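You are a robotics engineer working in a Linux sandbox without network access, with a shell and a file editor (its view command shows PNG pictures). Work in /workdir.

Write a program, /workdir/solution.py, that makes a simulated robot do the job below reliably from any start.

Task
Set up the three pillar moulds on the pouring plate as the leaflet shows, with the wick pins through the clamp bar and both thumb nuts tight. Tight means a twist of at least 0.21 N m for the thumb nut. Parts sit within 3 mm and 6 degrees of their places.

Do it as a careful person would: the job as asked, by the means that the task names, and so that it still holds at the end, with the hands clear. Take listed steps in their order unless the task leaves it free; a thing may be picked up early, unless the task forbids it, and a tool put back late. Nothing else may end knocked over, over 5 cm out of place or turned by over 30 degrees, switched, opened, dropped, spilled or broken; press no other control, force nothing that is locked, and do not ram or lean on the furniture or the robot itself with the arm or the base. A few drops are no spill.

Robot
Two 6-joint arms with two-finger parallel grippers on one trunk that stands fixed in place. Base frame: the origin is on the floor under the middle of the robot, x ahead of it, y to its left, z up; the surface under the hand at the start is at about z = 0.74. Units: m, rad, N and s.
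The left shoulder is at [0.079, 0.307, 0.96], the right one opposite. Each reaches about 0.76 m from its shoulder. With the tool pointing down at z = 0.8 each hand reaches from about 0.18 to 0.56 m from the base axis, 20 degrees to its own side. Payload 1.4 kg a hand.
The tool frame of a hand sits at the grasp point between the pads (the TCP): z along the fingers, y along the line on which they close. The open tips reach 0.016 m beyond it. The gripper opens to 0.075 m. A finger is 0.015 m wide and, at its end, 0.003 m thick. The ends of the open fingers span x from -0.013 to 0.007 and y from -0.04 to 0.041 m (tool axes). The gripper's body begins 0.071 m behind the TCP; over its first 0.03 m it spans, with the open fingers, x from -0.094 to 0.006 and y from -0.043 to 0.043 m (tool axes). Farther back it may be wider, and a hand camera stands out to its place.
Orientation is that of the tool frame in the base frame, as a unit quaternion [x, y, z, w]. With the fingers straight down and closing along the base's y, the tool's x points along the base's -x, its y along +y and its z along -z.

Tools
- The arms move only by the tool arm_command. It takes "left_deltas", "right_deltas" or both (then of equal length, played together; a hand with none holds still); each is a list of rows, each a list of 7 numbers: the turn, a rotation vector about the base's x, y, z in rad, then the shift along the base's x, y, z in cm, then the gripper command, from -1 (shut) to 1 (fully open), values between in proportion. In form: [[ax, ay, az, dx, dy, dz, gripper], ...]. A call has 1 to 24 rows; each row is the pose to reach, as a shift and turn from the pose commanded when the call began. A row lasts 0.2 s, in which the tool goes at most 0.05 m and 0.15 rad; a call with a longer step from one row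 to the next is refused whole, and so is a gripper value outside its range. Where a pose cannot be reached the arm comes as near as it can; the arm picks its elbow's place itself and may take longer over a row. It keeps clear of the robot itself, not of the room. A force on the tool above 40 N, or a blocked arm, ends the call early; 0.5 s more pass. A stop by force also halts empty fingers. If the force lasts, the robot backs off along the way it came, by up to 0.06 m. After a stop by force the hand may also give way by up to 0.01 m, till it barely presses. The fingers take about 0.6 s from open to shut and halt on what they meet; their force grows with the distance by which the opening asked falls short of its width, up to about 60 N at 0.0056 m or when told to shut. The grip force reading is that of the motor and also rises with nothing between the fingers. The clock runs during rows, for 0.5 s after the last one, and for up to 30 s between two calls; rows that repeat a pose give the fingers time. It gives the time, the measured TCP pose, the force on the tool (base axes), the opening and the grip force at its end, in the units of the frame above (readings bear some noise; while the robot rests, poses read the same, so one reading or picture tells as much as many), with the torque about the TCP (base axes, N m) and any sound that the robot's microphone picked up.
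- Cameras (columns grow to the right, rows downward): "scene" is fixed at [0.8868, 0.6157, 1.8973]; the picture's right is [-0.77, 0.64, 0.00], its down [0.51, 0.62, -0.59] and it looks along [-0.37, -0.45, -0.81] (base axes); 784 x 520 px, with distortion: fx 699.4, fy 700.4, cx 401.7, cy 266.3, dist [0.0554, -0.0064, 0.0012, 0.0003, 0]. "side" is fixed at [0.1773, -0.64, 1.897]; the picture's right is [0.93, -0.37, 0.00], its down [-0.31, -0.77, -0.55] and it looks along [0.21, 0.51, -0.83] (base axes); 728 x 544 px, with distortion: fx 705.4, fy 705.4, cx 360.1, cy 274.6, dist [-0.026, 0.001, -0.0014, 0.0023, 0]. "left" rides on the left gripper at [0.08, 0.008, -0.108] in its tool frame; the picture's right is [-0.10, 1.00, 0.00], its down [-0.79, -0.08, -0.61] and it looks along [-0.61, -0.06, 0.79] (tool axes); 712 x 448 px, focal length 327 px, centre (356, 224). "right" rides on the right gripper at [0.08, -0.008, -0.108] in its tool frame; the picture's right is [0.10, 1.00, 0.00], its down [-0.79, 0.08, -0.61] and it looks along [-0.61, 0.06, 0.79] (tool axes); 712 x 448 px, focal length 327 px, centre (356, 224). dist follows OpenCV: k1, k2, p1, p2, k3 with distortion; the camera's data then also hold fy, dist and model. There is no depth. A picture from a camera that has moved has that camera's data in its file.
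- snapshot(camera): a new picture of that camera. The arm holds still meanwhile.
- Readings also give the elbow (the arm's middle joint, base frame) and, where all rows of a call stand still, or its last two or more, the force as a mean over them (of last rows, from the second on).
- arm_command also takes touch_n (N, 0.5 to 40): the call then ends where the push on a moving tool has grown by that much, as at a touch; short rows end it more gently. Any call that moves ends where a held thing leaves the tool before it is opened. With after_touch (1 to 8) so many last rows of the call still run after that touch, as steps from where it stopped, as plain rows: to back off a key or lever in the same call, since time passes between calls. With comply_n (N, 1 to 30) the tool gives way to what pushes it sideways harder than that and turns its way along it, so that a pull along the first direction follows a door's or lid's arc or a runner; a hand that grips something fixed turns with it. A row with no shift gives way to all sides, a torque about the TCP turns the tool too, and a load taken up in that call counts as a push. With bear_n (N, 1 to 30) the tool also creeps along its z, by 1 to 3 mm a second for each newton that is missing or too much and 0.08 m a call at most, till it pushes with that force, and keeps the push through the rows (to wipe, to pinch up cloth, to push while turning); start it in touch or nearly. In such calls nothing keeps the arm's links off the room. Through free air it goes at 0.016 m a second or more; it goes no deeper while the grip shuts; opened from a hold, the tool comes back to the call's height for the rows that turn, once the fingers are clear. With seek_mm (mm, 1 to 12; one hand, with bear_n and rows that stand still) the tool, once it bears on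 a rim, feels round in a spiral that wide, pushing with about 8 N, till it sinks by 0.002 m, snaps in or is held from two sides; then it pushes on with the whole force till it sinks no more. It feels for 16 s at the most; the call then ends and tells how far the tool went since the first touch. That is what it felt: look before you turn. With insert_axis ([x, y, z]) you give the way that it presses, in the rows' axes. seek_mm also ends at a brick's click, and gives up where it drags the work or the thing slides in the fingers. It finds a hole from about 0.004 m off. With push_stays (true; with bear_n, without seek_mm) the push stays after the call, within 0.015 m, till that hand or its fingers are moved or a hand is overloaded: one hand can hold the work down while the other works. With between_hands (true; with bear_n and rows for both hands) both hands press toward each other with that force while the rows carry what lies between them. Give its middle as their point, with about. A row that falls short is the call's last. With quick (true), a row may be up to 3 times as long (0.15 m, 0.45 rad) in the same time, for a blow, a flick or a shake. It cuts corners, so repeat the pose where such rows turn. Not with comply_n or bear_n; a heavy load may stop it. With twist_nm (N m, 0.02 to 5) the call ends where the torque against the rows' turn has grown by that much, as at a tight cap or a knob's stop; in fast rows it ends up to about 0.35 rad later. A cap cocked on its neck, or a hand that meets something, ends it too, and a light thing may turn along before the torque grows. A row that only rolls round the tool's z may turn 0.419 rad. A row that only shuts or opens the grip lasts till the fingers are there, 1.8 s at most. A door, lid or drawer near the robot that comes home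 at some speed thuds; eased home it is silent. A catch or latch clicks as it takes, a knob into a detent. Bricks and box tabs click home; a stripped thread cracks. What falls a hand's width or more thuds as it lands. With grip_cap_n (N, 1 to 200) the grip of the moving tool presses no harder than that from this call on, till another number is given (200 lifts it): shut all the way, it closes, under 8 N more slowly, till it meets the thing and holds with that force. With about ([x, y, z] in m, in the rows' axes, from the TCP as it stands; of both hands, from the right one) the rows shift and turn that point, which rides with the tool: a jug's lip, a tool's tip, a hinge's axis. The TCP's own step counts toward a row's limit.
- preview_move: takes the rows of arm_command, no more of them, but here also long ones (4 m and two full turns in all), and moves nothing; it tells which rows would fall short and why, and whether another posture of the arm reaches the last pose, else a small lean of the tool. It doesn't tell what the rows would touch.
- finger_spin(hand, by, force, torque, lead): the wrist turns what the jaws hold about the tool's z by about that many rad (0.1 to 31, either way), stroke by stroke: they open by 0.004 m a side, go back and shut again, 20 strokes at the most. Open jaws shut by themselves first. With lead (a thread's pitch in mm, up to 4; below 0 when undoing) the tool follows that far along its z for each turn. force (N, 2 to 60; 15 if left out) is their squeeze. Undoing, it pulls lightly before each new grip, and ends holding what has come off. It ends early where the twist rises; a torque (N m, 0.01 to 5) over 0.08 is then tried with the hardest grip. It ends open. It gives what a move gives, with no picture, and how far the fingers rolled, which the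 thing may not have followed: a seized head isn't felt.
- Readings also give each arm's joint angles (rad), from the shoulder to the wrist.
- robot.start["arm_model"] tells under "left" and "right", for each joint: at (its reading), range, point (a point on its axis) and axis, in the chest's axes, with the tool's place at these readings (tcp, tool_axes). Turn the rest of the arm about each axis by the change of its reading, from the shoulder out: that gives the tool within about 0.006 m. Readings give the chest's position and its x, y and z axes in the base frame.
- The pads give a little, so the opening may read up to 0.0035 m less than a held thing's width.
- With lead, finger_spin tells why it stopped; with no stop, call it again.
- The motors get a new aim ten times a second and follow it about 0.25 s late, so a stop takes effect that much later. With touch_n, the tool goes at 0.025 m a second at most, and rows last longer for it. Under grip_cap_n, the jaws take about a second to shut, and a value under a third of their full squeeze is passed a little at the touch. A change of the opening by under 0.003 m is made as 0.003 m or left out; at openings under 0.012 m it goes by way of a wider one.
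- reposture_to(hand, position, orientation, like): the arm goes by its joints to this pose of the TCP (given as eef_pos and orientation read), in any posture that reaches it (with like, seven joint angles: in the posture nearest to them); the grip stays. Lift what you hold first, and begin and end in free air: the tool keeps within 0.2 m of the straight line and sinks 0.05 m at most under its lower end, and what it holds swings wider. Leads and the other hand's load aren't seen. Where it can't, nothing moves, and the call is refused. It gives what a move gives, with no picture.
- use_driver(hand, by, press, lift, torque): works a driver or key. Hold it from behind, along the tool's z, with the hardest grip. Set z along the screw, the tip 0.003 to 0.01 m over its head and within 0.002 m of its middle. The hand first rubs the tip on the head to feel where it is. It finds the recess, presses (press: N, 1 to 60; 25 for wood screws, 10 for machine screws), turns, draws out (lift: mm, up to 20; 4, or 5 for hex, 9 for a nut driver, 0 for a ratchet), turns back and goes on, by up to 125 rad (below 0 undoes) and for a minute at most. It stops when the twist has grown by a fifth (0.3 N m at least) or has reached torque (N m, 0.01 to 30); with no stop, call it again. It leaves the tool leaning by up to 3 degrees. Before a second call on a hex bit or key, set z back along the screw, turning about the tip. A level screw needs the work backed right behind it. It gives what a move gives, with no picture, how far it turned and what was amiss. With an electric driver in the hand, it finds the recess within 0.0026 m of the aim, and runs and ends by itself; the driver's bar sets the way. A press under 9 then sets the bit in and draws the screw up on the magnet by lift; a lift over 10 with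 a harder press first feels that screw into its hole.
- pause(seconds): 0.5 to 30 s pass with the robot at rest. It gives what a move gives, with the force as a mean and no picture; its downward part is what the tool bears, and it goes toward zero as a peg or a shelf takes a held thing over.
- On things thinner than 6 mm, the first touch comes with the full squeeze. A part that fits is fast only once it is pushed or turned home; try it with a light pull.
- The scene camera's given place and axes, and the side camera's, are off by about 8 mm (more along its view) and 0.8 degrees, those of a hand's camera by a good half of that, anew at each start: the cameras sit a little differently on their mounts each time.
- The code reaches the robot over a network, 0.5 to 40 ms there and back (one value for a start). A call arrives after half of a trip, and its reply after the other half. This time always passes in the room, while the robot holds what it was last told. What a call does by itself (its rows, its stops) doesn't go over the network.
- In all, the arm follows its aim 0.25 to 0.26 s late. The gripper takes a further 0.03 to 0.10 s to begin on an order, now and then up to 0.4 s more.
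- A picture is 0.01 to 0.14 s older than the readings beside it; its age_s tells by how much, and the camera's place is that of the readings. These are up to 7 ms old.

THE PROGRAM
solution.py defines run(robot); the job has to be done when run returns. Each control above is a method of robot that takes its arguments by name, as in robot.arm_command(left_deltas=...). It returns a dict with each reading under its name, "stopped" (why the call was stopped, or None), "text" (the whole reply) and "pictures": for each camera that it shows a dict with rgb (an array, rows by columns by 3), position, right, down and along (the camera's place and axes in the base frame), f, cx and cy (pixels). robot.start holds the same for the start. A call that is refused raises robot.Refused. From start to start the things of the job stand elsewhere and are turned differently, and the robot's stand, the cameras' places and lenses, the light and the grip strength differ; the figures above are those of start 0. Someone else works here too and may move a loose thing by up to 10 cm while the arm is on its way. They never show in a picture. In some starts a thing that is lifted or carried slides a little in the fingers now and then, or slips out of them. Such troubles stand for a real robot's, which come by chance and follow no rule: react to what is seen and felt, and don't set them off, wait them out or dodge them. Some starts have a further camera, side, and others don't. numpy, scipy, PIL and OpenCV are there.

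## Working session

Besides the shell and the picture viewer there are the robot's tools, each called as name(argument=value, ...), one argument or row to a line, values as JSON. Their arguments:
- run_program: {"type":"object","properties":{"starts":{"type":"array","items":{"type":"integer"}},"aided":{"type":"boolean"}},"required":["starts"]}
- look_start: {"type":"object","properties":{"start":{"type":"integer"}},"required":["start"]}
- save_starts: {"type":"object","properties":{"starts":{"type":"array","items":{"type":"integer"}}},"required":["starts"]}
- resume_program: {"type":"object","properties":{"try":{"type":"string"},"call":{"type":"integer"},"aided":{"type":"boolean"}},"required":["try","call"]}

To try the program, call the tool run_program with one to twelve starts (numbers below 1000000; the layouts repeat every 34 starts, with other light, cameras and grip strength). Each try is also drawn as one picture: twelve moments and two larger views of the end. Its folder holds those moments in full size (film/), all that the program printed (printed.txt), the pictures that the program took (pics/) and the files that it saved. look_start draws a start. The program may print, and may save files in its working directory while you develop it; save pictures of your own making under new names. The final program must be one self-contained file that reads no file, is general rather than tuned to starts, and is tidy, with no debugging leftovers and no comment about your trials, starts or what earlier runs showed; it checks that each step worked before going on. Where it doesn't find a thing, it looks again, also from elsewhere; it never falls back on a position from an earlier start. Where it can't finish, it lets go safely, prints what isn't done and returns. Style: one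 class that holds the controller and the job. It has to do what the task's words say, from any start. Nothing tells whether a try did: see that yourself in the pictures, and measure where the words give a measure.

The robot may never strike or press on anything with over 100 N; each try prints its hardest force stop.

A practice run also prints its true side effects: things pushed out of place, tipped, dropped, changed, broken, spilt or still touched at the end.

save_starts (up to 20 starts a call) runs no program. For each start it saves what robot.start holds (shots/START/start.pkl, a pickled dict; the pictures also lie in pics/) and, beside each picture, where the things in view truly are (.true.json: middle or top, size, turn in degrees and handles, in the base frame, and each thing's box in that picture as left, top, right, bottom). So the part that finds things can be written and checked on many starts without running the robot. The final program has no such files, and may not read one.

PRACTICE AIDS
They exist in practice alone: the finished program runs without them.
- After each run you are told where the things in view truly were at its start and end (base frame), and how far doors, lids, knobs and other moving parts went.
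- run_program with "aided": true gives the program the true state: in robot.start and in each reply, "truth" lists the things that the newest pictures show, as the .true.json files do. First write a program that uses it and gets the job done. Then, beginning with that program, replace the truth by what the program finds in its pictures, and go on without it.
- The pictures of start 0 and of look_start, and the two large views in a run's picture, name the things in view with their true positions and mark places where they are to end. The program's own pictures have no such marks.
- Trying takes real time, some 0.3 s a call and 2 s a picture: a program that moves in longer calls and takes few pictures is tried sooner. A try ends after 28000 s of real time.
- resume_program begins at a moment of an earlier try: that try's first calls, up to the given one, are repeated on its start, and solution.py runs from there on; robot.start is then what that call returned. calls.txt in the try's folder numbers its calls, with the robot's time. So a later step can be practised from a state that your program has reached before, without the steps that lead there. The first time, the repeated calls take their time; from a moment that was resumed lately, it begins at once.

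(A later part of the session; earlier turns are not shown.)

run_program(
  starts=[68,69,70,71,72,73,74,75,76,77,78,79],
  aided=true,
)

```text
start 68: the program ran to its end; ended at 1303 s after 743 calls; force stops 0; side effects: none; picture: runs/051_start68/film.png
truly, at the start (base frame, m): pouring plate middle [0.514, 0.046, 0.822], turned -89.0 degrees; hexagon seal middle [0.45, 0.275, 0.761], turned -89.0 degrees; wick pin middle [0.548, 0.366, 0.805], turned -89.0 degrees; hexagon mould tube middle [0.359, -0.187, 0.793], turned -89.0 degrees; round seal middle [0.35, 0.273, 0.761], turned -89.0 degrees; wick pin middle [0.448, 0.364, 0.805], turned -89.0 degrees; round mould tube middle [0.559, -0.183, 0.793], turned -89.0 degrees; square seal middle [0.55, 0.276, 0.761], turned -89.0 degrees; wick pin middle [0.348, 0.363, 0.805], turned -89.0 degrees; square mould tube middle [0.459, -0.185, 0.793], turned -89.0 degrees; clamp bar middle [0.371, 0.065, 0.757], turned -98.0 degrees; nylon collar middle [0.361, -0.277, 0.755], turned -89.0 degrees; nylon collar middle [0.426, -0.276, 0.755], turned -89.0 degrees; thumb nut middle [0.496, -0.275, 0.758], turned -89.0 degrees; thumb nut middle [0.566, -0.273, 0.758], turned -89.0 degrees; lavender pane middle [0.603, 0.57, 0.807], turned -90.0 degrees
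truly, at the end (base frame, m): pouring plate middle [0.514, 0.046, 0.822], turned -89.0 degrees; hexagon seal middle [0.513, 0.124, 0.773], turned -90.0 degrees; wick pin middle [0.515, -0.032, 0.829], turned -122.0 degrees; hexagon mould tube middle [0.513, 0.124, 0.817], turned 30.0 degrees; round seal middle [0.514, 0.045, 0.773], turned -131.0 degrees; wick pin middle [0.514, 0.045, 0.829], turned -139.0 degrees; round mould tube middle [0.513, 0.045, 0.817], turned -92.0 degrees; square seal middle [0.515, -0.032, 0.773], turned -89.0 degrees; wick pin middle [0.513, 0.123, 0.829], turned -145.0 degrees; square mould tube middle [0.515, -0.032, 0.817], turned -89.0 degrees; clamp bar middle [0.514, 0.045, 0.866], turned -89.0 degrees; nylon collar middle [0.512, 0.175, 0.876], turned -41.0 degrees; nylon collar middle [0.516, -0.084, 0.876], turned -75.0 degrees; thumb nut middle [0.512, 0.176, 0.888], turned -57.0 degrees; thumb nut middle [0.516, -0.084, 0.888], turned -33.0 degrees; lavender pane middle [0.603, 0.57, 0.807], turned -90.0 degrees
TROUBLE 64 the round seal slipped out of the fingers
TROUBLE 93 the hexagon seal is not where it was

start 69: the program ran to its end; ended at 1036 s after 604 calls; force stops 0; side effects: none; picture: runs/051_start69/film.png
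truly, at the start (base frame, m): pouring plate middle [0.558, 0.18, 0.822], turned -90.0 degrees; hexagon seal middle [0.498, 0.41, 0.761], turned -90.0 degrees; wick pin middle [0.598, 0.5, 0.805], turned -90.0 degrees; hexagon mould tube middle [0.398, -0.05, 0.793], turned -90.0 degrees; round seal middle [0.398, 0.41, 0.761], turned -90.0 degrees; wick pin middle [0.498, 0.5, 0.805], turned -90.0 degrees; round mould tube middle [0.598, -0.05, 0.793], turned -90.0 degrees; square seal middle [0.598, 0.41, 0.761], turned -90.0 degrees; wick pin middle [0.398, 0.5, 0.805], turned -90.0 degrees; square mould tube middle [0.498, -0.05, 0.793], turned -90.0 degrees; clamp bar middle [0.408, 0.18, 0.757], turned -90.0 degrees; nylon collar middle [0.398, -0.14, 0.755], turned -90.0 degrees; nylon collar middle [0.463, -0.14, 0.755], turned -90.0 degrees; thumb nut middle [0.533, -0.14, 0.758], turned -90.0 degrees; thumb nut middle [0.603, -0.14, 0.758], turned -90.0 degrees; pillar mould work board middle [0.498, 0.18, 0.745], turned -90.0 degrees
truly, at the end (base frame, m): pouring plate middle [0.523, 0.18, 0.822], turned -90.0 degrees; hexagon seal middle [0.523, 0.259, 0.773], turned -90.0 degrees; wick pin middle [0.522, 0.102, 0.829], turned -140.0 degrees; hexagon mould tube middle [0.523, 0.259, 0.817], turned -91.0 degrees; round seal middle [0.522, 0.181, 0.773], turned -44.0 degrees; wick pin middle [0.522, 0.181, 0.829], turned -139.0 degrees; round mould tube middle [0.522, 0.181, 0.817], turned -102.0 degrees; square seal middle [0.523, 0.102, 0.773], turned -90.0 degrees; wick pin middle [0.523, 0.259, 0.829], turned 143.0 degrees; square mould tube middle [0.523, 0.102, 0.817], turned -90.0 degrees; clamp bar middle [0.523, 0.18, 0.874], turned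 90.0 degrees; nylon collar middle [0.523, 0.311, 0.895], turned -93.0 degrees; nylon collar middle [0.524, 0.05, 0.874], turned -77.0 degrees; thumb nut middle [0.521, 0.314, 0.908], turned -138.0 degrees; thumb nut middle [0.523, 0.05, 0.886], turned -176.0 degrees
TROUBLE 30 the left arm was stopped
TROUBLE 244 the round tube is not where it was
TROUBLE 368 the thumb nut slipped out of the fingers
TROUBLE 577 the thumb nut is not where it was
TROUBLE 582 the thumb nut is not where it was
TROUBLE 586 the thumb nut is not where it was
TROUBLE 591 the thumb nut is not where it was
TROUBLE 595 the thumb nut is not where it was
TROUBLE 599 the thumb nut is not where it was
TROUBLE 603 the thumb nut is not where it was
FAILED left nut tight the thumb nut is not where it was

start 70: the program ran to its end; ended at 1034 s after 599 calls; force stops 0; side effects: none; picture: runs/051_start70/film.png
truly, at the start (base frame, m): pouring plate middle [0.509, 0.18, 0.822], turned -89.0 degrees; hexagon seal middle [0.447, 0.409, 0.761], turned -89.0 degrees; wick pin middle [0.546, 0.5, 0.805], turned -89.0 degrees; hexagon mould tube middle [0.352, -0.052, 0.793], turned -89.0 degrees; round seal middle [0.347, 0.408, 0.761], turned -89.0 degrees; wick pin middle [0.446, 0.499, 0.805], turned -89.0 degrees; round mould tube middle [0.552, -0.05, 0.793], turned -89.0 degrees; square seal middle [0.547, 0.41, 0.761], turned -89.0 degrees; wick pin middle [0.346, 0.498, 0.805], turned -89.0 degrees; square mould tube middle [0.452, -0.051, 0.793], turned -89.0 degrees; clamp bar middle [0.371, 0.216, 0.757], turned 84.0 degrees; nylon collar middle [0.353, -0.142, 0.755], turned -89.0 degrees; nylon collar middle [0.418, -0.141, 0.755], turned -89.0 degrees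; thumb nut middle [0.488, -0.14, 0.758], turned -89.0 degrees; thumb nut middle [0.558, -0.14, 0.758], turned -89.0 degrees; pillar mould work board middle [0.449, 0.179, 0.745], turned -89.0 degrees
truly, at the end (base frame, m): pouring plate middle [0.509, 0.18, 0.822], turned -90.0 degrees; hexagon seal middle [0.508, 0.257, 0.773], turned -150.0 degrees; wick pin middle [0.509, 0.101, 0.829], turned 170.0 degrees; hexagon mould tube middle [0.508, 0.258, 0.817], turned -90.0 degrees; round seal middle [0.508, 0.179, 0.773], turned 159.0 degrees; wick pin middle [0.508, 0.18, 0.829], turned -134.0 degrees; round mould tube middle [0.508, 0.18, 0.817], turned -68.0 degrees; square seal middle [0.509, 0.101, 0.773], turned -90.0 degrees; wick pin middle [0.509, 0.257, 0.829], turned 144.0 degrees; square mould tube middle [0.509, 0.101, 0.817], turned -90.0 degrees; clamp bar middle [0.509, 0.179, 0.866], turned -90.0 degrees; nylon collar middle [0.509, 0.309, 0.876], turned -36.0 degrees; nylon collar middle [0.509, 0.049, 0.876], turned -66.0 degrees; thumb nut middle [0.508, 0.31, 0.888], turned -63.0 degrees; thumb nut middle [0.51, 0.05, 0.888], turned -34.0 degrees; pillar mould work board middle [0.449, 0.179, 0.745], turned -89.0 degrees
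TROUBLE 352 the thumb nut slipped out of the fingers

start 71: the program ran to its end; ended at 980 s after 576 calls; force stops 0; side effects: none; picture: runs/051_start71/film.png
truly, at the start (base frame, m): pouring plate middle [0.417, 0.254, 0.822], turned -92.0 degrees; hexagon seal middle [0.364, 0.485, 0.761], turned -92.0 degrees; wick pin middle [0.467, 0.572, 0.805], turned -92.0 degrees; hexagon mould tube middle [0.249, 0.029, 0.793], turned -92.0 degrees; round seal middle [0.264, 0.489, 0.761], turned -92.0 degrees; wick pin middle [0.367, 0.575, 0.805], turned -92.0 degrees; round mould tube middle [0.449, 0.022, 0.793], turned -92.0 degrees; square seal middle [0.464, 0.482, 0.761], turned -92.0 degrees; wick pin middle [0.267, 0.579, 0.805], turned -92.0 degrees; square mould tube middle [0.349, 0.026, 0.793], turned -92.0 degrees; clamp bar middle [0.267, 0.259, 0.757], turned -92.0 degrees; nylon collar middle [0.246, -0.061, 0.755], turned -92.0 degrees; nylon collar middle [0.311, -0.063, 0.755], turned -92.0 degrees; thumb nut middle [0.381, -0.065, 0.758], turned -92.0 degrees; thumb nut middle [0.451, -0.068, 0.758], turned -92.0 degrees; pillar mould work board middle [0.357, 0.256, 0.745], turned -92.0 degrees
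truly, at the end (base frame, m): pouring plate middle [0.416, 0.254, 0.822], turned -92.0 degrees; hexagon seal middle [0.418, 0.332, 0.773], turned -152.0 degrees; wick pin middle [0.413, 0.176, 0.829], turned -87.0 degrees; hexagon mould tube middle [0.418, 0.331, 0.817], turned -92.0 degrees; round seal middle [0.415, 0.254, 0.773], turned -139.0 degrees; wick pin middle [0.415, 0.254, 0.829], turned -131.0 degrees; round mould tube middle [0.415, 0.254, 0.817], turned -62.0 degrees; square seal middle [0.413, 0.176, 0.773], turned -93.0 degrees; wick pin middle [0.418, 0.331, 0.829], turned -172.0 degrees; square mould tube middle [0.413, 0.176, 0.817], turned 176.0 degrees; clamp bar middle [0.416, 0.254, 0.866], turned -92.0 degrees; nylon collar middle [0.421, 0.383, 0.876], turned 37.0 degrees; nylon collar middle [0.412, 0.124, 0.876], turned -120.0 degrees; thumb nut middle [0.421, 0.384, 0.888], turned -48.0 degrees; thumb nut middle [0.411, 0.124, 0.888], turned -65.0 degrees; pillar mould work board middle [0.357, 0.256, 0.745], turned -92.0 degrees

start 72: the program ran to its end; ended at 1071 s after 617 calls; force stops 0; side effects: none; picture: runs/051_start72/film.png
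truly, at the start (base frame, m): pouring plate middle [0.504, 0.202, 0.822], turned -90.0 degrees; hexagon seal middle [0.443, 0.432, 0.761], turned -90.0 degrees; wick pin middle [0.543, 0.522, 0.805], turned -90.0 degrees; hexagon mould tube middle [0.345, -0.028, 0.793], turned -90.0 degrees; round seal middle [0.343, 0.432, 0.761], turned -90.0 degrees; wick pin middle [0.443, 0.522, 0.805], turned -90.0 degrees; round mould tube middle [0.545, -0.028, 0.793], turned -90.0 degrees; square seal middle [0.543, 0.432, 0.761], turned -90.0 degrees; wick pin middle [0.343, 0.522, 0.805], turned -90.0 degrees; square mould tube middle [0.445, -0.028, 0.793], turned -90.0 degrees; clamp bar middle [0.354, 0.202, 0.757], turned -90.0 degrees; nylon collar middle [0.345, -0.118, 0.755], turned -90.0 degrees; nylon collar middle [0.41, -0.118, 0.755], turned -90.0 degrees; thumb nut middle [0.48, -0.118, 0.758], turned -90.0 degrees; thumb nut middle [0.55, -0.118, 0.758], turned -90.0 degrees; pillar mould work board middle [0.444, 0.202, 0.745], turned -90.0 degrees
truly, at the end (base frame, m): pouring plate middle [0.504, 0.202, 0.822], turned -90.0 degrees; hexagon seal middle [0.503, 0.28, 0.773], turned -150.0 degrees; wick pin middle [0.503, 0.124, 0.829], turned -140.0 degrees; hexagon mould tube middle [0.504, 0.28, 0.817], turned -90.0 degrees; round seal middle [0.504, 0.202, 0.773], turned -65.0 degrees; wick pin middle [0.504, 0.202, 0.829], turned -145.0 degrees; round mould tube middle [0.504, 0.202, 0.817], turned -64.0 degrees; square seal middle [0.504, 0.124, 0.773], turned -90.0 degrees; wick pin middle [0.503, 0.28, 0.829], turned 150.0 degrees; square mould tube middle [0.504, 0.123, 0.817], turned -91.0 degrees; clamp bar middle [0.504, 0.202,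 0.866], turned 90.0 degrees; nylon collar middle [0.504, 0.331, 0.876], turned -42.0 degrees; nylon collar middle [0.504, 0.072, 0.876], turned -72.0 degrees; thumb nut middle [0.503, 0.332, 0.888], turned -90.0 degrees; thumb nut middle [0.504, 0.072, 0.888], turned -45.0 degrees; pillar mould work board middle [0.444, 0.202, 0.745], turned -90.0 degrees

start 73: the program ran to its end; ended at 1124 s after 682 calls; force stops 0; side effects: none; picture: runs/051_start73/film.png
truly, at the start (base frame, m): pouring plate middle [0.56, 0.182, 0.822], turned -91.0 degrees; hexagon seal middle [0.503, 0.413, 0.761], turned -91.0 degrees; wick pin middle [0.604, 0.502, 0.805], turned -91.0 degrees; hexagon mould tube middle [0.397, -0.045, 0.793], turned -91.0 degrees; round seal middle [0.403, 0.415, 0.761], turned -91.0 degrees; wick pin middle [0.504, 0.503, 0.805], turned -91.0 degrees; round mould tube middle [0.597, -0.048, 0.793], turned -91.0 degrees; square seal middle [0.603, 0.412, 0.761], turned -91.0 degrees; wick pin middle [0.404, 0.505, 0.805], turned -91.0 degrees; square mould tube middle [0.497, -0.047, 0.793], turned -91.0 degrees; clamp bar middle [0.41, 0.184, 0.757], turned -91.0 degrees; nylon collar middle [0.395, -0.135, 0.755], turned -91.0 degrees; nylon collar middle [0.46, -0.136, 0.755], turned -91.0 degrees; thumb nut middle [0.53, -0.137, 0.758], turned -91.0 degrees; thumb nut middle [0.6, -0.138, 0.758], turned -91.0 degrees; pillar mould work board middle [0.5, 0.183, 0.745], turned -91.0 degrees
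truly, at the end (base frame, m): pouring plate middle [0.526, 0.183, 0.822], turned -91.0 degrees; hexagon seal middle [0.527, 0.261, 0.773], turned -92.0 degrees; wick pin middle [0.525, 0.105, 0.829], turned -122.0 degrees; hexagon mould tube middle [0.527, 0.261, 0.817], turned -31.0 degrees; round seal middle [0.526, 0.183, 0.773], turned -6.0 degrees; wick pin middle [0.525, 0.183, 0.829], turned -126.0 degrees; round mould tube middle [0.526, 0.183, 0.817], turned -81.0 degrees; square seal middle [0.525, 0.105, 0.773], turned -91.0 degrees; wick pin middle [0.527, 0.261, 0.829], turned -172.0 degrees; square mould tube middle [0.525, 0.104, 0.817], turned -91.0 degrees; clamp bar middle [0.526, 0.183, 0.866], turned -91.0 degrees; nylon collar middle [0.529, 0.313, 0.876], turned -46.0 degrees; nylon collar middle [0.524, 0.054, 0.876], turned -77.0 degrees; thumb nut middle [0.528, 0.313, 0.888], turned -58.0 degrees; thumb nut middle [0.525, 0.053, 0.888], turned -68.0 degrees
TROUBLE 53 the round seal slipped out of the fingers
TROUBLE 60 the round seal is not where it was

start 74: the program ran to its end; ended at 2423 s after 1082 calls; force stops 0; side effects: none; picture: runs/051_start74/film.png
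truly, at the start (base frame, m): pouring plate middle [0.551, 0.145, 0.822], turned -92.0 degrees; hexagon seal middle [0.497, 0.377, 0.761], turned -92.0 degrees; wick pin middle [0.6, 0.464, 0.805], turned -92.0 degrees; hexagon mould tube middle [0.384, -0.08, 0.793], turned -92.0 degrees; round seal middle [0.397, 0.379, 0.761], turned -92.0 degrees; wick pin middle [0.5, 0.466, 0.805], turned -92.0 degrees; round mould tube middle [0.584, -0.086, 0.793], turned -92.0 degrees; square seal middle [0.597, 0.374, 0.761], turned -92.0 degrees; wick pin middle [0.4, 0.469, 0.805], turned -92.0 degrees; square mould tube middle [0.484, -0.083, 0.793], turned -92.0 degrees; clamp bar middle [0.418, 0.151, 0.757], turned -103.0 degrees; nylon collar middle [0.381, -0.17, 0.755], turned -92.0 degrees; nylon collar middle [0.446, -0.172, 0.755], turned -92.0 degrees; thumb nut middle [0.516, -0.174, 0.758], turned -92.0 degrees; thumb nut middle [0.586, -0.176, 0.758], turned -92.0 degrees; pillar mould work board middle [0.491, 0.147, 0.745], turned -92.0 degrees
truly, at the end (base frame, m): pouring plate middle [0.514, 0.145, 0.822], turned -92.0 degrees; hexagon seal middle [0.516, 0.223, 0.773], turned -151.0 degrees; wick pin middle [0.516, 0.223, 0.829], turned -125.0 degrees; hexagon mould tube middle [0.516, 0.223, 0.817], turned -92.0 degrees; round seal middle [0.514, 0.146, 0.773], turned -52.0 degrees; wick pin middle [0.511, 0.068, 0.829], turned 38.0 degrees; round mould tube middle [0.513, 0.146, 0.817], turned -75.0 degrees; square seal middle [0.512, 0.067, 0.773], turned -92.0 degrees; wick pin middle [0.513, 0.146, 0.829], turned -171.0 degrees; square mould tube middle [0.511, 0.067, 0.817], turned -92.0 degrees; clamp bar middle [0.514, 0.145, 0.866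], turned -92.0 degrees; nylon collar middle [0.519, 0.275, 0.876], turned -45.0 degrees; nylon collar middle [0.51, 0.016, 0.876], turned -75.0 degrees; thumb nut middle [0.518, 0.275, 0.888], turned -57.0 degrees; thumb nut middle [0.51, 0.015, 0.888], turned -64.0 degrees
TROUBLE 76 something has been moved
TROUBLE 150 the wick pin does not sit in its place
TROUBLE 153 the wick pin is not where it was
TROUBLE 318 the wick pin is stuck
TROUBLE 332 the grip on the wick pin failed
TROUBLE 451 the wick pin does not go home
TROUBLE 574 the wick pin is not where it was
TROUBLE 804 the thumb nut is not where it was

start 75: the program ran to its end; ended at 1075 s after 612 calls; force stops 0; side effects: none; picture: runs/051_start75/film.png
truly, at the start (base frame, m): pouring plate middle [0.458, 0.067, 0.822], turned -91.0 degrees; hexagon seal middle [0.401, 0.298, 0.761], turned -91.0 degrees; wick pin middle [0.503, 0.387, 0.805], turned -91.0 degrees; hexagon mould tube middle [0.295, -0.161, 0.793], turned -91.0 degrees; round seal middle [0.301, 0.299, 0.761], turned -91.0 degrees; wick pin middle [0.403, 0.388, 0.805], turned -91.0 degrees; round mould tube middle [0.495, -0.163, 0.793], turned -91.0 degrees; square seal middle [0.501, 0.297, 0.761], turned -91.0 degrees; wick pin middle [0.303, 0.389, 0.805], turned -91.0 degrees; square mould tube middle [0.395, -0.162, 0.793], turned -91.0 degrees; clamp bar middle [0.308, 0.069, 0.757], turned -91.0 degrees; nylon collar middle [0.294, -0.251, 0.755], turned -91.0 degrees; nylon collar middle [0.359, -0.251, 0.755], turned -91.0 degrees; thumb nut middle [0.429, -0.252, 0.758], turned -91.0 degrees; thumb nut middle [0.499, -0.253, 0.758], turned -91.0 degrees; lavender pane middle [0.553,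 0.57, 0.807], turned -90.0 degrees
truly, at the end (base frame, m): pouring plate middle [0.458, 0.068, 0.822], turned -91.0 degrees; hexagon seal middle [0.459, 0.146, 0.773], turned -151.0 degrees; wick pin middle [0.455, -0.01, 0.829], turned -146.0 degrees; hexagon mould tube middle [0.459, 0.146, 0.817], turned -92.0 degrees; round seal middle [0.458, 0.068, 0.773], turned -52.0 degrees; wick pin middle [0.458, 0.068, 0.829], turned -138.0 degrees; round mould tube middle [0.458, 0.068, 0.817], turned -60.0 degrees; square seal middle [0.456, -0.01, 0.773], turned -91.0 degrees; wick pin middle [0.46, 0.146, 0.829], turned 136.0 degrees; square mould tube middle [0.456, -0.01, 0.817], turned -91.0 degrees; clamp bar middle [0.457, 0.068, 0.866], turned -91.0 degrees; nylon collar middle [0.46, 0.197, 0.876], turned -31.0 degrees; nylon collar middle [0.455, -0.062, 0.876], turned -61.0 degrees; thumb nut middle [0.46, 0.198, 0.888], turned -57.0 degrees; thumb nut middle [0.456, -0.062, 0.888], turned -44.0 degrees; lavender pane middle [0.553, 0.57, 0.807], turned -90.0 degrees

start 76: the program ran to its end; ended at 1076 s after 606 calls; force stops 0; side effects: none; picture: runs/051_start76/film.png
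truly, at the start (base frame, m): pouring plate middle [0.507, 0.189, 0.822], turned -91.0 degrees; hexagon seal middle [0.451, 0.42, 0.761], turned -91.0 degrees; wick pin middle [0.553, 0.508, 0.805], turned -91.0 degrees; hexagon mould tube middle [0.342, -0.038, 0.793], turned -91.0 degrees; round seal middle [0.351, 0.422, 0.761], turned -91.0 degrees; wick pin middle [0.453, 0.51, 0.805], turned -91.0 degrees; round mould tube middle [0.542, -0.041, 0.793], turned -91.0 degrees; square seal middle [0.551, 0.418, 0.761], turned -91.0 degrees; wick pin middle [0.353, 0.512, 0.805], turned -91.0 degrees; square mould tube middle [0.442, -0.04, 0.793], turned -91.0 degrees; clamp bar middle [0.352, 0.224, 0.757], turned -100.0 degrees; nylon collar middle [0.34, -0.128, 0.755], turned -91.0 degrees; nylon collar middle [0.405, -0.129, 0.755], turned -91.0 degrees; thumb nut middle [0.475, -0.13, 0.758], turned -91.0 degrees; thumb nut middle [0.545, -0.132, 0.758], turned -91.0 degrees; pillar mould work board middle [0.447, 0.19, 0.745], turned -91.0 degrees
truly, at the end (base frame, m): pouring plate middle [0.506, 0.189, 0.822], turned -91.0 degrees; hexagon seal middle [0.508, 0.268, 0.773], turned -151.0 degrees; wick pin middle [0.505, 0.112, 0.829], turned -142.0 degrees; hexagon mould tube middle [0.508, 0.268, 0.817], turned -92.0 degrees; round seal middle [0.506, 0.19, 0.773], turned -65.0 degrees; wick pin middle [0.506, 0.19, 0.829], turned -146.0 degrees; round mould tube middle [0.507, 0.19, 0.817], turned -51.0 degrees; square seal middle [0.505, 0.111, 0.773], turned -92.0 degrees; wick pin middle [0.508, 0.268, 0.829], turned 151.0 degrees; square mould tube middle [0.505, 0.111, 0.817], turned -92.0 degrees; clamp bar middle [0.507, 0.189, 0.866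], turned 89.0 degrees; nylon collar middle [0.51, 0.319, 0.876], turned -41.0 degrees; nylon collar middle [0.504, 0.059, 0.876], turned -76.0 degrees; thumb nut middle [0.509, 0.319, 0.888], turned -77.0 degrees; thumb nut middle [0.504, 0.059, 0.888], turned -67.0 degrees; pillar mould work board middle [0.446, 0.19, 0.745], turned -91.0 degrees
TROUBLE 223 the round tube is not where it was

start 77: the program ran to its end; ended at 1168 s after 649 calls; force stops 0; side effects: none; picture: runs/051_start77/film.png
truly, at the start (base frame, m): pouring plate middle [0.456, 0.097, 0.822], turned -88.0 degrees; hexagon seal middle [0.388, 0.325, 0.761], turned -88.0 degrees; wick pin middle [0.485, 0.418, 0.805], turned -88.0 degrees; hexagon mould tube middle [0.303, -0.138, 0.793], turned -88.0 degrees; round seal middle [0.288, 0.322, 0.761], turned -88.0 degrees; wick pin middle [0.385, 0.415, 0.805], turned -88.0 degrees; round mould tube middle [0.503, -0.132, 0.793], turned -88.0 degrees; square seal middle [0.488, 0.328, 0.761], turned -88.0 degrees; wick pin middle [0.285, 0.412, 0.805], turned -88.0 degrees; square mould tube middle [0.403, -0.135, 0.793], turned -88.0 degrees; clamp bar middle [0.306, 0.092, 0.757], turned -88.0 degrees; nylon collar middle [0.306, -0.228, 0.755], turned -88.0 degrees; nylon collar middle [0.371, -0.226, 0.755], turned -88.0 degrees; thumb nut middle [0.441, -0.224, 0.758], turned -88.0 degrees; thumb nut middle [0.511, -0.221, 0.758], turned -88.0 degrees; lavender pane middle [0.553, 0.62, 0.807], turned -90.0 degrees
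truly, at the end (base frame, m): pouring plate middle [0.456, 0.097, 0.822], turned -88.0 degrees; hexagon seal middle [0.454, 0.176, 0.773], turned -149.0 degrees; wick pin middle [0.457, 0.02, 0.829], turned -138.0 degrees; hexagon mould tube middle [0.454, 0.175, 0.817], turned -89.0 degrees; round seal middle [0.456, 0.098, 0.773], turned 170.0 degrees; wick pin middle [0.456, 0.098, 0.829], turned 125.0 degrees; round mould tube middle [0.456, 0.097, 0.817], turned -62.0 degrees; square seal middle [0.458, 0.019, 0.773], turned -89.0 degrees; wick pin middle [0.454, 0.175, 0.829], turned 171.0 degrees; square mould tube middle [0.458, 0.019, 0.817], turned 1.0 degrees; clamp bar middle [0.456, 0.098, 0.866], turned -88.0 degrees; nylon collar middle [0.453, 0.227, 0.876], turned -31.0 degrees; nylon collar middle [0.46, -0.032, 0.876], turned -77.0 degrees; thumb nut middle [0.452, 0.227, 0.888], turned -86.0 degrees; thumb nut middle [0.46, -0.033, 0.888], turned -54.0 degrees; lavender pane middle [0.553, 0.62, 0.807], turned -90.0 degrees
TROUBLE 294 the collar slipped out of the fingers
TROUBLE 388 the thumb nut slipped out of the fingers

start 78: the program ran to its end; ended at 1086 s after 623 calls; force stops 0; side effects: none; picture: runs/051_start78/film.png
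truly, at the start (base frame, m): pouring plate middle [0.557, 0.148, 0.822], turned -93.0 degrees; hexagon seal middle [0.508, 0.381, 0.761], turned -93.0 degrees; wick pin middle [0.612, 0.466, 0.805], turned -93.0 degrees; hexagon mould tube middle [0.386, -0.074, 0.793], turned -93.0 degrees; round seal middle [0.408, 0.385, 0.761], turned -93.0 degrees; wick pin middle [0.512, 0.471, 0.805], turned -93.0 degrees; round mould tube middle [0.586, -0.084, 0.793], turned -93.0 degrees; square seal middle [0.608, 0.376, 0.761], turned -93.0 degrees; wick pin middle [0.412, 0.475, 0.805], turned -93.0 degrees; square mould tube middle [0.486, -0.079, 0.793], turned -93.0 degrees; clamp bar middle [0.407, 0.155, 0.757], turned -93.0 degrees; nylon collar middle [0.382, -0.164, 0.755], turned -93.0 degrees; nylon collar middle [0.446, -0.167, 0.755], turned -93.0 degrees; thumb nut middle [0.516, -0.17, 0.758], turned -93.0 degrees; thumb nut middle [0.586, -0.174, 0.758], turned -93.0 degrees; pillar mould work board middle [0.497, 0.151, 0.745], turned -93.0 degrees
truly, at the end (base frame, m): pouring plate middle [0.497, 0.151, 0.822], turned -92.0 degrees; hexagon seal middle [0.499, 0.229, 0.773], turned -92.0 degrees; wick pin middle [0.494, 0.073, 0.829], turned -135.0 degrees; hexagon mould tube middle [0.499, 0.229, 0.817], turned -33.0 degrees; round seal middle [0.497, 0.15, 0.773], turned 151.0 degrees; wick pin middle [0.497, 0.15, 0.829], turned -125.0 degrees; round mould tube middle [0.497, 0.15, 0.817], turned -81.0 degrees; square seal middle [0.494, 0.072, 0.773], turned -92.0 degrees; wick pin middle [0.5, 0.228, 0.829], turned -172.0 degrees; square mould tube middle [0.494, 0.072, 0.817], turned -93.0 degrees; clamp bar middle [0.497, 0.151,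 0.866], turned -92.0 degrees; nylon collar middle [0.502, 0.28, 0.876], turned -45.0 degrees; nylon collar middle [0.493, 0.021, 0.876], turned -77.0 degrees; thumb nut middle [0.501, 0.281, 0.888], turned -68.0 degrees; thumb nut middle [0.492, 0.021, 0.888], turned -44.0 degrees

start 79: the program ran to its end; ended at 1029 s after 597 calls; force stops 0; side effects: none; picture: runs/051_start79/film.png
truly, at the start (base frame, m): pouring plate middle [0.413, 0.242, 0.822], turned -92.0 degrees; hexagon seal middle [0.361, 0.473, 0.761], turned -92.0 degrees; wick pin middle [0.464, 0.56, 0.805], turned -92.0 degrees; hexagon mould tube middle [0.245, 0.017, 0.793], turned -92.0 degrees; round seal middle [0.261, 0.477, 0.761], turned -92.0 degrees; wick pin middle [0.364, 0.563, 0.805], turned -92.0 degrees; round mould tube middle [0.445, 0.01, 0.793], turned -92.0 degrees; square seal middle [0.461, 0.47, 0.761], turned -92.0 degrees; wick pin middle [0.264, 0.567, 0.805], turned -92.0 degrees; square mould tube middle [0.345, 0.014, 0.793], turned -92.0 degrees; clamp bar middle [0.263, 0.247, 0.757], turned -92.0 degrees; nylon collar middle [0.242, -0.073, 0.755], turned -92.0 degrees; nylon collar middle [0.307, -0.075, 0.755], turned -92.0 degrees; thumb nut middle [0.377, -0.077, 0.758], turned -92.0 degrees; thumb nut middle [0.447, -0.08, 0.758], turned -92.0 degrees; pillar mould work board middle [0.353, 0.244, 0.745], turned -92.0 degrees
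truly, at the end (base frame, m): pouring plate middle [0.413, 0.242, 0.822], turned -92.0 degrees; hexagon seal middle [0.416, 0.32, 0.773], turned -152.0 degrees; wick pin middle [0.409, 0.163, 0.829], turned -97.0 degrees; hexagon mould tube middle [0.416, 0.32, 0.817], turned -93.0 degrees; round seal middle [0.413, 0.243, 0.773], turned -99.0 degrees; wick pin middle [0.413, 0.242, 0.829], turned -157.0 degrees; round mould tube middle [0.413, 0.243, 0.817], turned -72.0 degrees; square seal middle [0.41, 0.164, 0.773], turned -93.0 degrees; wick pin middle [0.416, 0.321, 0.829], turned -172.0 degrees; square mould tube middle [0.409, 0.164, 0.817], turned -93.0 degrees; clamp bar middle [0.413, 0.243, 0.866], turned -92.0 degrees; nylon collar middle [0.419, 0.371, 0.876], turned 53.0 degrees; nylon collar middle [0.408, 0.112, 0.876], turned -157.0 degrees; thumb nut middle [0.418, 0.372, 0.888], turned -27.0 degrees; thumb nut middle [0.408, 0.112, 0.888], turned -79.0 degrees; pillar mould work board middle [0.353, 0.244, 0.745], turned -92.0 degrees
TROUBLE 52 the hexagon seal is not where it was
```

```bash
cd /workdir; awk '/STEP 11 /,/STEP 17 /' runs/051_start69/log.txt | cut -c1-230 | head -120
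```

```text
STEP 11 clamp bar on
 grasp clamp bar 2.7 left 0
  look 281 left t=481.2 [0.3 0.3 0.4] [-0.  -0.   0.1] ppl1.08 cba1.11 stu1.06 rtu1.07 0.2 
  look 283 left t=483.1 [ 0.9 -1.   0.4] [0.2 0.2 0. ] ppl1.04 cba1.11 stu1.03 0.2 
  jaws 21.1 51.0
  look 291 left t=498.1 [-0.4  0.1 -0. ] [ 0.  -0.   0.1] ppl1.10 cba1.10 wpi0.91 rse0.78 htu0.96 rtu1.07 0.2  slid [ 0.5 -0.  -0.3] [ 0.   0.1 -0. ]
  look 293 left t=501.0 [-0.1 -0.3 -0.5] [ 0.1 -0.1 -0. ] ppl1.07 cba1.10 rtu1.01 0.2  slid [ 0.1  0.  -0.2] [0.  0.1 0. ]
    off [ 0.8  0.4 22.7] [ 0.1 -0.2  0.1] [[0.3, 0.4, -0.2]]
    off [ 0.2  0.1 12.2] [ 0.1 -0.1 -0. ] [[-1.4, -0.3, 0.0]]
  look 302 left t=517.1 [ 0.7 -0.5  0.3] [-0.  -0.   0.2] ppl1.00 cba1.05 rtu0.96 0.2  slid [ 0.1  0.  -0.1] [ 0. -0.  0.]
    off [ 0.3  0.5 -0.4] [0.1 0.2 0.3] [[-2.4, -0.6, 7.9]]
    off [ 0.3  0.5 -0.4] [0.1 0.2 0.3] [[-2.4, -0.6, 7.9]]
  look 306 left t=521.1 [-0.3  0.5 -1.5] [ 0.2 -0.   0.1] ppl1.06 cba1.04 htu0.91 rtu0.99 0.4 
   cmp clamp bar [511.5 180.5 866.7] [-11.5  -0.5   0.7] 90.5 90.0 tilt 0 rel [  0.   0. 115.]
    off [-0.3 -0.1  1.5] [-0.1  0.2  0.2] []
CHECKPOINT stage 12 call 306 t=521.1 cpu=91 clock=13:33:24
STEP 12 collar on the left stud
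 grasp collar 2.1 left 20
  look 309 left t=530.4 [-0.1  0.7 -0.1] [ 0.1 -0.   0.2] tnu0.98 tnu1.02 cco1.08 cco1.06 0.1 
  look 311 left t=532.1 [-0.8  0.3 -0.5] [-0.  0.  0.] tnu0.96 tnu0.98 cco1.06 cco1.03 0.1 
  settle True 6 [[-0.5, 0.8, -0.2]] sag [-0.  0.  5. -5. -1.  0.] fr [2. 6. 4. 4. 4. 2.]
  jaws 20.7 39.8
  look 322 left t=551.2 [-0.   0.9 -0.5] [-0.2  0.1  0. ] ppl1.05 cba1.00 cco1.01 htu1.04 rtu1.01 0.2  slid [-1.3 -0.  -1.4] [-0.   1.1  0. ]
  look 324 left t=552.8 [ 0.   0.4 -0.3] [-0.   0.1 -0.1] ppl1.06 cba1.00 cco1.01 htu1.07 rtu1.00 0.3  slid [ 0.1  0.  -0.2] [-0.   0.3  0. ]
    off [ 0.4  0.2 10. ] [-0.1 -0.2 -0.2] [[0.1, 0.4, 0.1]]
  look 329 left t=557.6 [ 0.1 -0.2 -0. ] [-0.  0. -0.] ppl1.05 cba1.04 cco0.99 htu1.06 rtu1.01 0.3  slid [ 0.2  0.  -0.2] [-0.   0.3  0. ]
    off [-0.4 -0.7  0.4] [-0.1  0.3  0.2] [[-0.4, -0.2, 1.3]]
    off [-0.4 -0.7  0.4] [-0.1  0.3  0.2] [[-0.4, -0.2, 1.3]]
  look 333 left t=561.6 [ 0.   0.1 -0. ] [-0.   0.1  0. ] ppl1.03 cba1.03 stu1.03 cco0.87 htu1.03 rtu1.00 0.3 
   cmp collar [510.7 309.9 876. ] [-12.3  -0.1   0. ] 0.2 -41.0 tilt 0 rel [-129.     0.5  125. ]
    off [-0.2 -0.5  0.5] [ 0.5 -0.3  0. ] []
CHECKPOINT stage 13 call 333 t=561.6 cpu=95 clock=13:34:16
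STEP 13 collar on the right stud
 grasp collar 2.4 left 30
  look 336 left t=568.6 [ 0.4  0.8 -0.3] [0.1 0.  0.2] tnu0.95 tnu0.98 cco1.01 0.1 
  look 338 left t=570.3 [ 0.4  0.5 -0.3] [0.  0.1 0.1] tnu0.98 tnu0.95 cco1.07 0.1 
  settle True 4 [[-0.1, -0.4, 2.0]] sag [ 1.  0. -1.  0.  1.  1.] fr [1. 8. 4. 4. 3. 2.]
  jaws 20.3 39.3
  look 346 left t=581.0 [-0.5 -0.8 -0.2] [-0.1  0.1 -0.1] ppl1.11 cba1.00 cco1.02 0.2  slid [-0.4  0.  -0.9] [-0.   0.7  0. ]
  look 348 left t=582.6 [ 0.1  0.6 -0.2] [ 0.1  0.1 -0. ] ppl1.04 cba1.02 tnu1.04 cco1.02 0.2  slid [ 0.2  0.  -0.3] [-0.   0.2  0. ]
    off [-0.6  0.5 10.6] [0.2 0.1 0.3] [[-0.2, -0.4, 0.6]]
  look 352 left t=586.8 [ 0.1 -0.1  0.6] [-0.  0. -0.] ppl1.13 cba1.10 stu1.07 tnu0.99 cco1.02 0.2  slid [ 0.2  0.  -0.2] [-0.   0.2  0. ]
    off [-0.  -0.1  0.6] [ 0.1  0.1 -0. ] [[-0.7, 0.8, 1.0]]
    off [-0.  -0.1  0.6] [ 0.1  0.1 -0. ] [[-0.7, 0.8, 1.0]]
  look 356 left t=590.8 [-0.3 -0.2 -0.2] [-0.  0. -0.] ppl1.09 cba1.05 stu1.03 cco1.01 0.2 
   cmp collar [512.8  51.  877.1] [-12.2   1.    1.1] -29.6 -73.0 tilt 0 rel [131.    1.1 125. ]
    off [ 0.  -0.   0.6] [ 1.3  1.  -0. ] []
CHECKPOINT stage 14 call 356 t=590.8 cpu=97 clock=13:34:56
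STEP 14 thumb nut on the left stud
 grasp thumb nut 2.0 left 40
  look 358 left t=594.6 [ 0.6  1.1 -0. ] [ 0.1 -0.   0.2] tnu0.97 tnu1.01 0.1 
  look 360 left t=596.3 [ 0.4  1.  -1. ] [0.  0.1 0.1] tnu0.91 tnu0.95 0.1 
  settle True 4 [[0.0, -0.2, -0.8]] sag [-1. -7. 12. -5.  2.  1.] fr [2. 7. 3. 6. 3. 2.]
  jaws 28.9 40.1
  FORGET thumb nut [434. 365. 799.] 0.9514889354915927
   ! 368 612.2 stopped in row 17 (left hand): the held thing left the tool; the commanded pose is now the measured one {} [429. 364. 816.] 0.0
 TROUBLE 368 612.2 RuntimeError('the thumb nut slipped out of the fingers')
  ANCHOR 369
  look 371 left t=616.8 [ 0.2  0.5 -0.8] [0. 0. 0.] ppl1.03 cba0.99 cco0.91 htu1.02 rtu1.03 0.3 
  finds [] 101
  fallen [('thumb nut', 0.65, [-147.0, -176.0, 13.0], 5), ('thumb nut', 0.65, [-147.0, -176.0, 12.0], 5), ('thumb nut', 0.55, [-149.0, -173.0, 10.0], 28)] 106
  look 373 left t=626.4 [ 1.  -0.4 -0.2] [-0.  -0.   0.2] ppl1.12 cba1.00 cco0.87 htu1.05 rtu1.03 tnu0.95 0.3 
  look 375 left t=630.8 [ 0.1 -0.1  0. ] [ 0.  -0.  -0.1] ppl1.11 cba1.03 stu1.04 htu1.03 rtu1.02 tnu0.53 0.3 
  refuted thumb nut 9
   cmp thumb nut [376.6 332.4 764.9] [-12.4  -0.6   6.9] -133.4 147.0 tilt 180 rel [-153.  -132.8    7. ]
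  look 377 left t=633.9 [0.2 0.6 0.1] [-0.1 -0.1  0.2] ppl1.11 cba1.05 stu1.00 cco0.89 htu1.03 0.2 
  finds [] 107
  fallen [('thumb nut', 0.64, [-146.0, -177.0, 8.0], 0), ('thumb nut', 0.63, [-146.0, -177.0, 8.0], 0), ('thumb nut', 0.63, [-144.0, -178.0, 15.0], 14), ('thumb nut', 0.63, [-146.0, -177.0, 8.0], 0)] 115
  look 379 left t=644.7 [ 0.2 -0.8 -0.1] [-0.1 -0.  -0.1] ppl1.10 cba1.02 cco0.92 htu1.05 rtu1.04 tnu0.91 0.2 
  look 381 left t=648.9 [0.1 0.  0.3] [-0.  -0.1 -0.1] ppl1.10 cba1.03 stu1.00 htu1.04 rtu1.01 tnu0.92 0.2 
  confirmed thumb nut 0
   cmp thumb nut [377.5 331.1 758.5] [-11.5  -1.9   0.5] -91.0 147.0 tilt 180 rel [-153.1 -132.8    7. ]
STEP 14 thumb nut on the left stud
 grasp thumb nut 1.3 left 20
  look 383 left t=652.9 [0.7 0.2 0.9] [0.1 0.  0.1] ppl1.10 cba1.07 stu1.04 tnu0.84 0.2 
  look 385 left t=654.7 [-0.1  0.4  0.9] [ 0.  -0.1  0.1] ppl1.09 cba1.08 stu1.02 rtu1.03 tnu0.81 0.2 
  jaws 28.5 40.0
  look 391 left t=664.9 [-0.3  1.3 -0.2] [-0.1  0.1  0.1] ppl1.04 cba1.03 cco0.93 htu1.01 rtu1.00 tnu0.79 0.3  slid [-0.3  0.   0.8] [-0.   0.9  0. ]
  look 393 left t=666.1 [-0.3 -0.1 -0.2] [-0.1  0.1  0.1] ppl1.08 cba1.07 cco0.94 htu1.08 rtu1.04 tnu0.79 0.3  slid [-0.2  0.   0.3] [ 0.  -0.2 -0. ]
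  settle True 4 [[-0.7, 0.4, -1.0], [-0.7, 0.4, -1.0]] sag [ 1. -3. -2. -5. -2. -0.] fr [2. 6. 2. 5. 3. 2.]
  look 400 left t=672.4 [ 0.2 -0.1  0.7] [ 0.  -0.1  0.1] ppl1.07 cba0.71 htu1.09 rtu1.06 tnu0.81 0.3  slid [-0.2 -0.   0.3] [-0.  -0.1  0. ]
    off [-0.9 -0.  -8.7] [0.1 0.6 0. ] [[0.8, -0.3, 2.7]]
    off [-0.9 -0.  -8.7] [0.1 0.6 0. ] [[0.8, -0.3, 2.7]]
  look 404 left t=676.5 [-0.1 -0.2 -0.1] [ 0.   0.1 -0. ] ppl1.07 cba1.06 stu1.06 htu1.06 rtu1.03 tnu0.86 0.3 
   cmp thumb nut [509.7 309.2 888.3] [-13.3  -1.8   0.3] 0.5 153.0 tilt 180 rel [-130.     0.9  137. ]
    off [-2.2 -0.4 -4.8] [0.4 1.7 0.1] []
CHECKPOINT stage 15 call 404 t=676.5 cpu=119 clock=13:36:56
STEP 15 thumb nut on the right stud
 grasp thumb nut 1.9 right 30
  ANCHOR 406
  look 409 right t=688.5 [ 2.1 -0.1  0.7] [ 0.  -0.   0.1] tnu1.10 0.1 
  look 411 right t=690.2 [0.1 0.9 0.2] [-0.  0. -0.] tnu1.09 0.1 
  settle True 8 [[-0.1, -1.1, -1.8]] sag [ 2.  1. -1.  3.  2.  1.] fr [3. 7. 3. 2. 5. 3.]
  jaws 28.9 40.2
  look 423 right t=704.5 [-2.4 -0.3 -1.4] [-0.3  0.1  0. ] ppl1.10 cba0.67 stu1.05 tnu0.99 cco0.92 htu1.02 rtu1.09 tnu0.54 0.5  slid [-0.5  0.   0.2] [ 0.  0. -0.]
  look 425 right t=705.9 [-0.6  0.4 -0.2] [-0.1  0.1  0.1] ppl1.11 cba1.05 stu1.02 tnu0.98 cco0.91 htu1.01 rtu1.10 tnu0.54 0.4  slid [-0.  -0.   0.1] [ 0. -0. -0.]
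  look 429 right t=710.1 [0.4 0.  1.3] [ 0.  -0.2 -0. ] ppl1.09 cba1.00 stu1.04 tnu0.98 cco0.90 htu1.00 rtu1.05 tnu0.53 0.4  slid [-0.1  0.   0.1] [-0.   0.1  0. ]
    off [0.9 0.4 1.7] [ 0.1 -0.2  0. ] [[1.3, 1.5, 6.6]]
    off [0.9 0.4 1.7] [ 0.1 -0.2  0. ] [[1.3, 1.5, 6.6]]
  look 433 right t=714.1 [ 0.3 -0.2 -0.7] [-0.1  0.1 -0. ] ppl1.11 cba0.99 stu1.08 tnu0.98 cco0.96 htu1.02 rtu1.06 0.3 
   cmp thumb nut [513.4  49.8 895.9] [-10.6  -1.2  -0.1] 30.3 -77.0 tilt 0 rel [130.    0.3 145. ]
    off [0.4 0.1 2.2] [-0.3 -0.2 -0. ] []
CHECKPOINT stage 16 call 433 t=714.1 cpu=122 clock=13:37:50
STEP 16 left nut run down
 swing left 3.7 [ 76. -74.] 10
  look 437 left t=726.2 [-0.3  0.8 -0.2] [0.1 0.  0. ] cba0.88 htu0.93 tnu0.82 0.1 
  look 439 left t=727.8 [-0.1  0.5 -0.2] [0.1 0.  0. ] cba1.07 htu1.02 tnu0.89 0.2 
CHECKPOINT stage 17 call 439 t=727.8 cpu=123 clock=13:38:02
STEP 17 right nut run down
```

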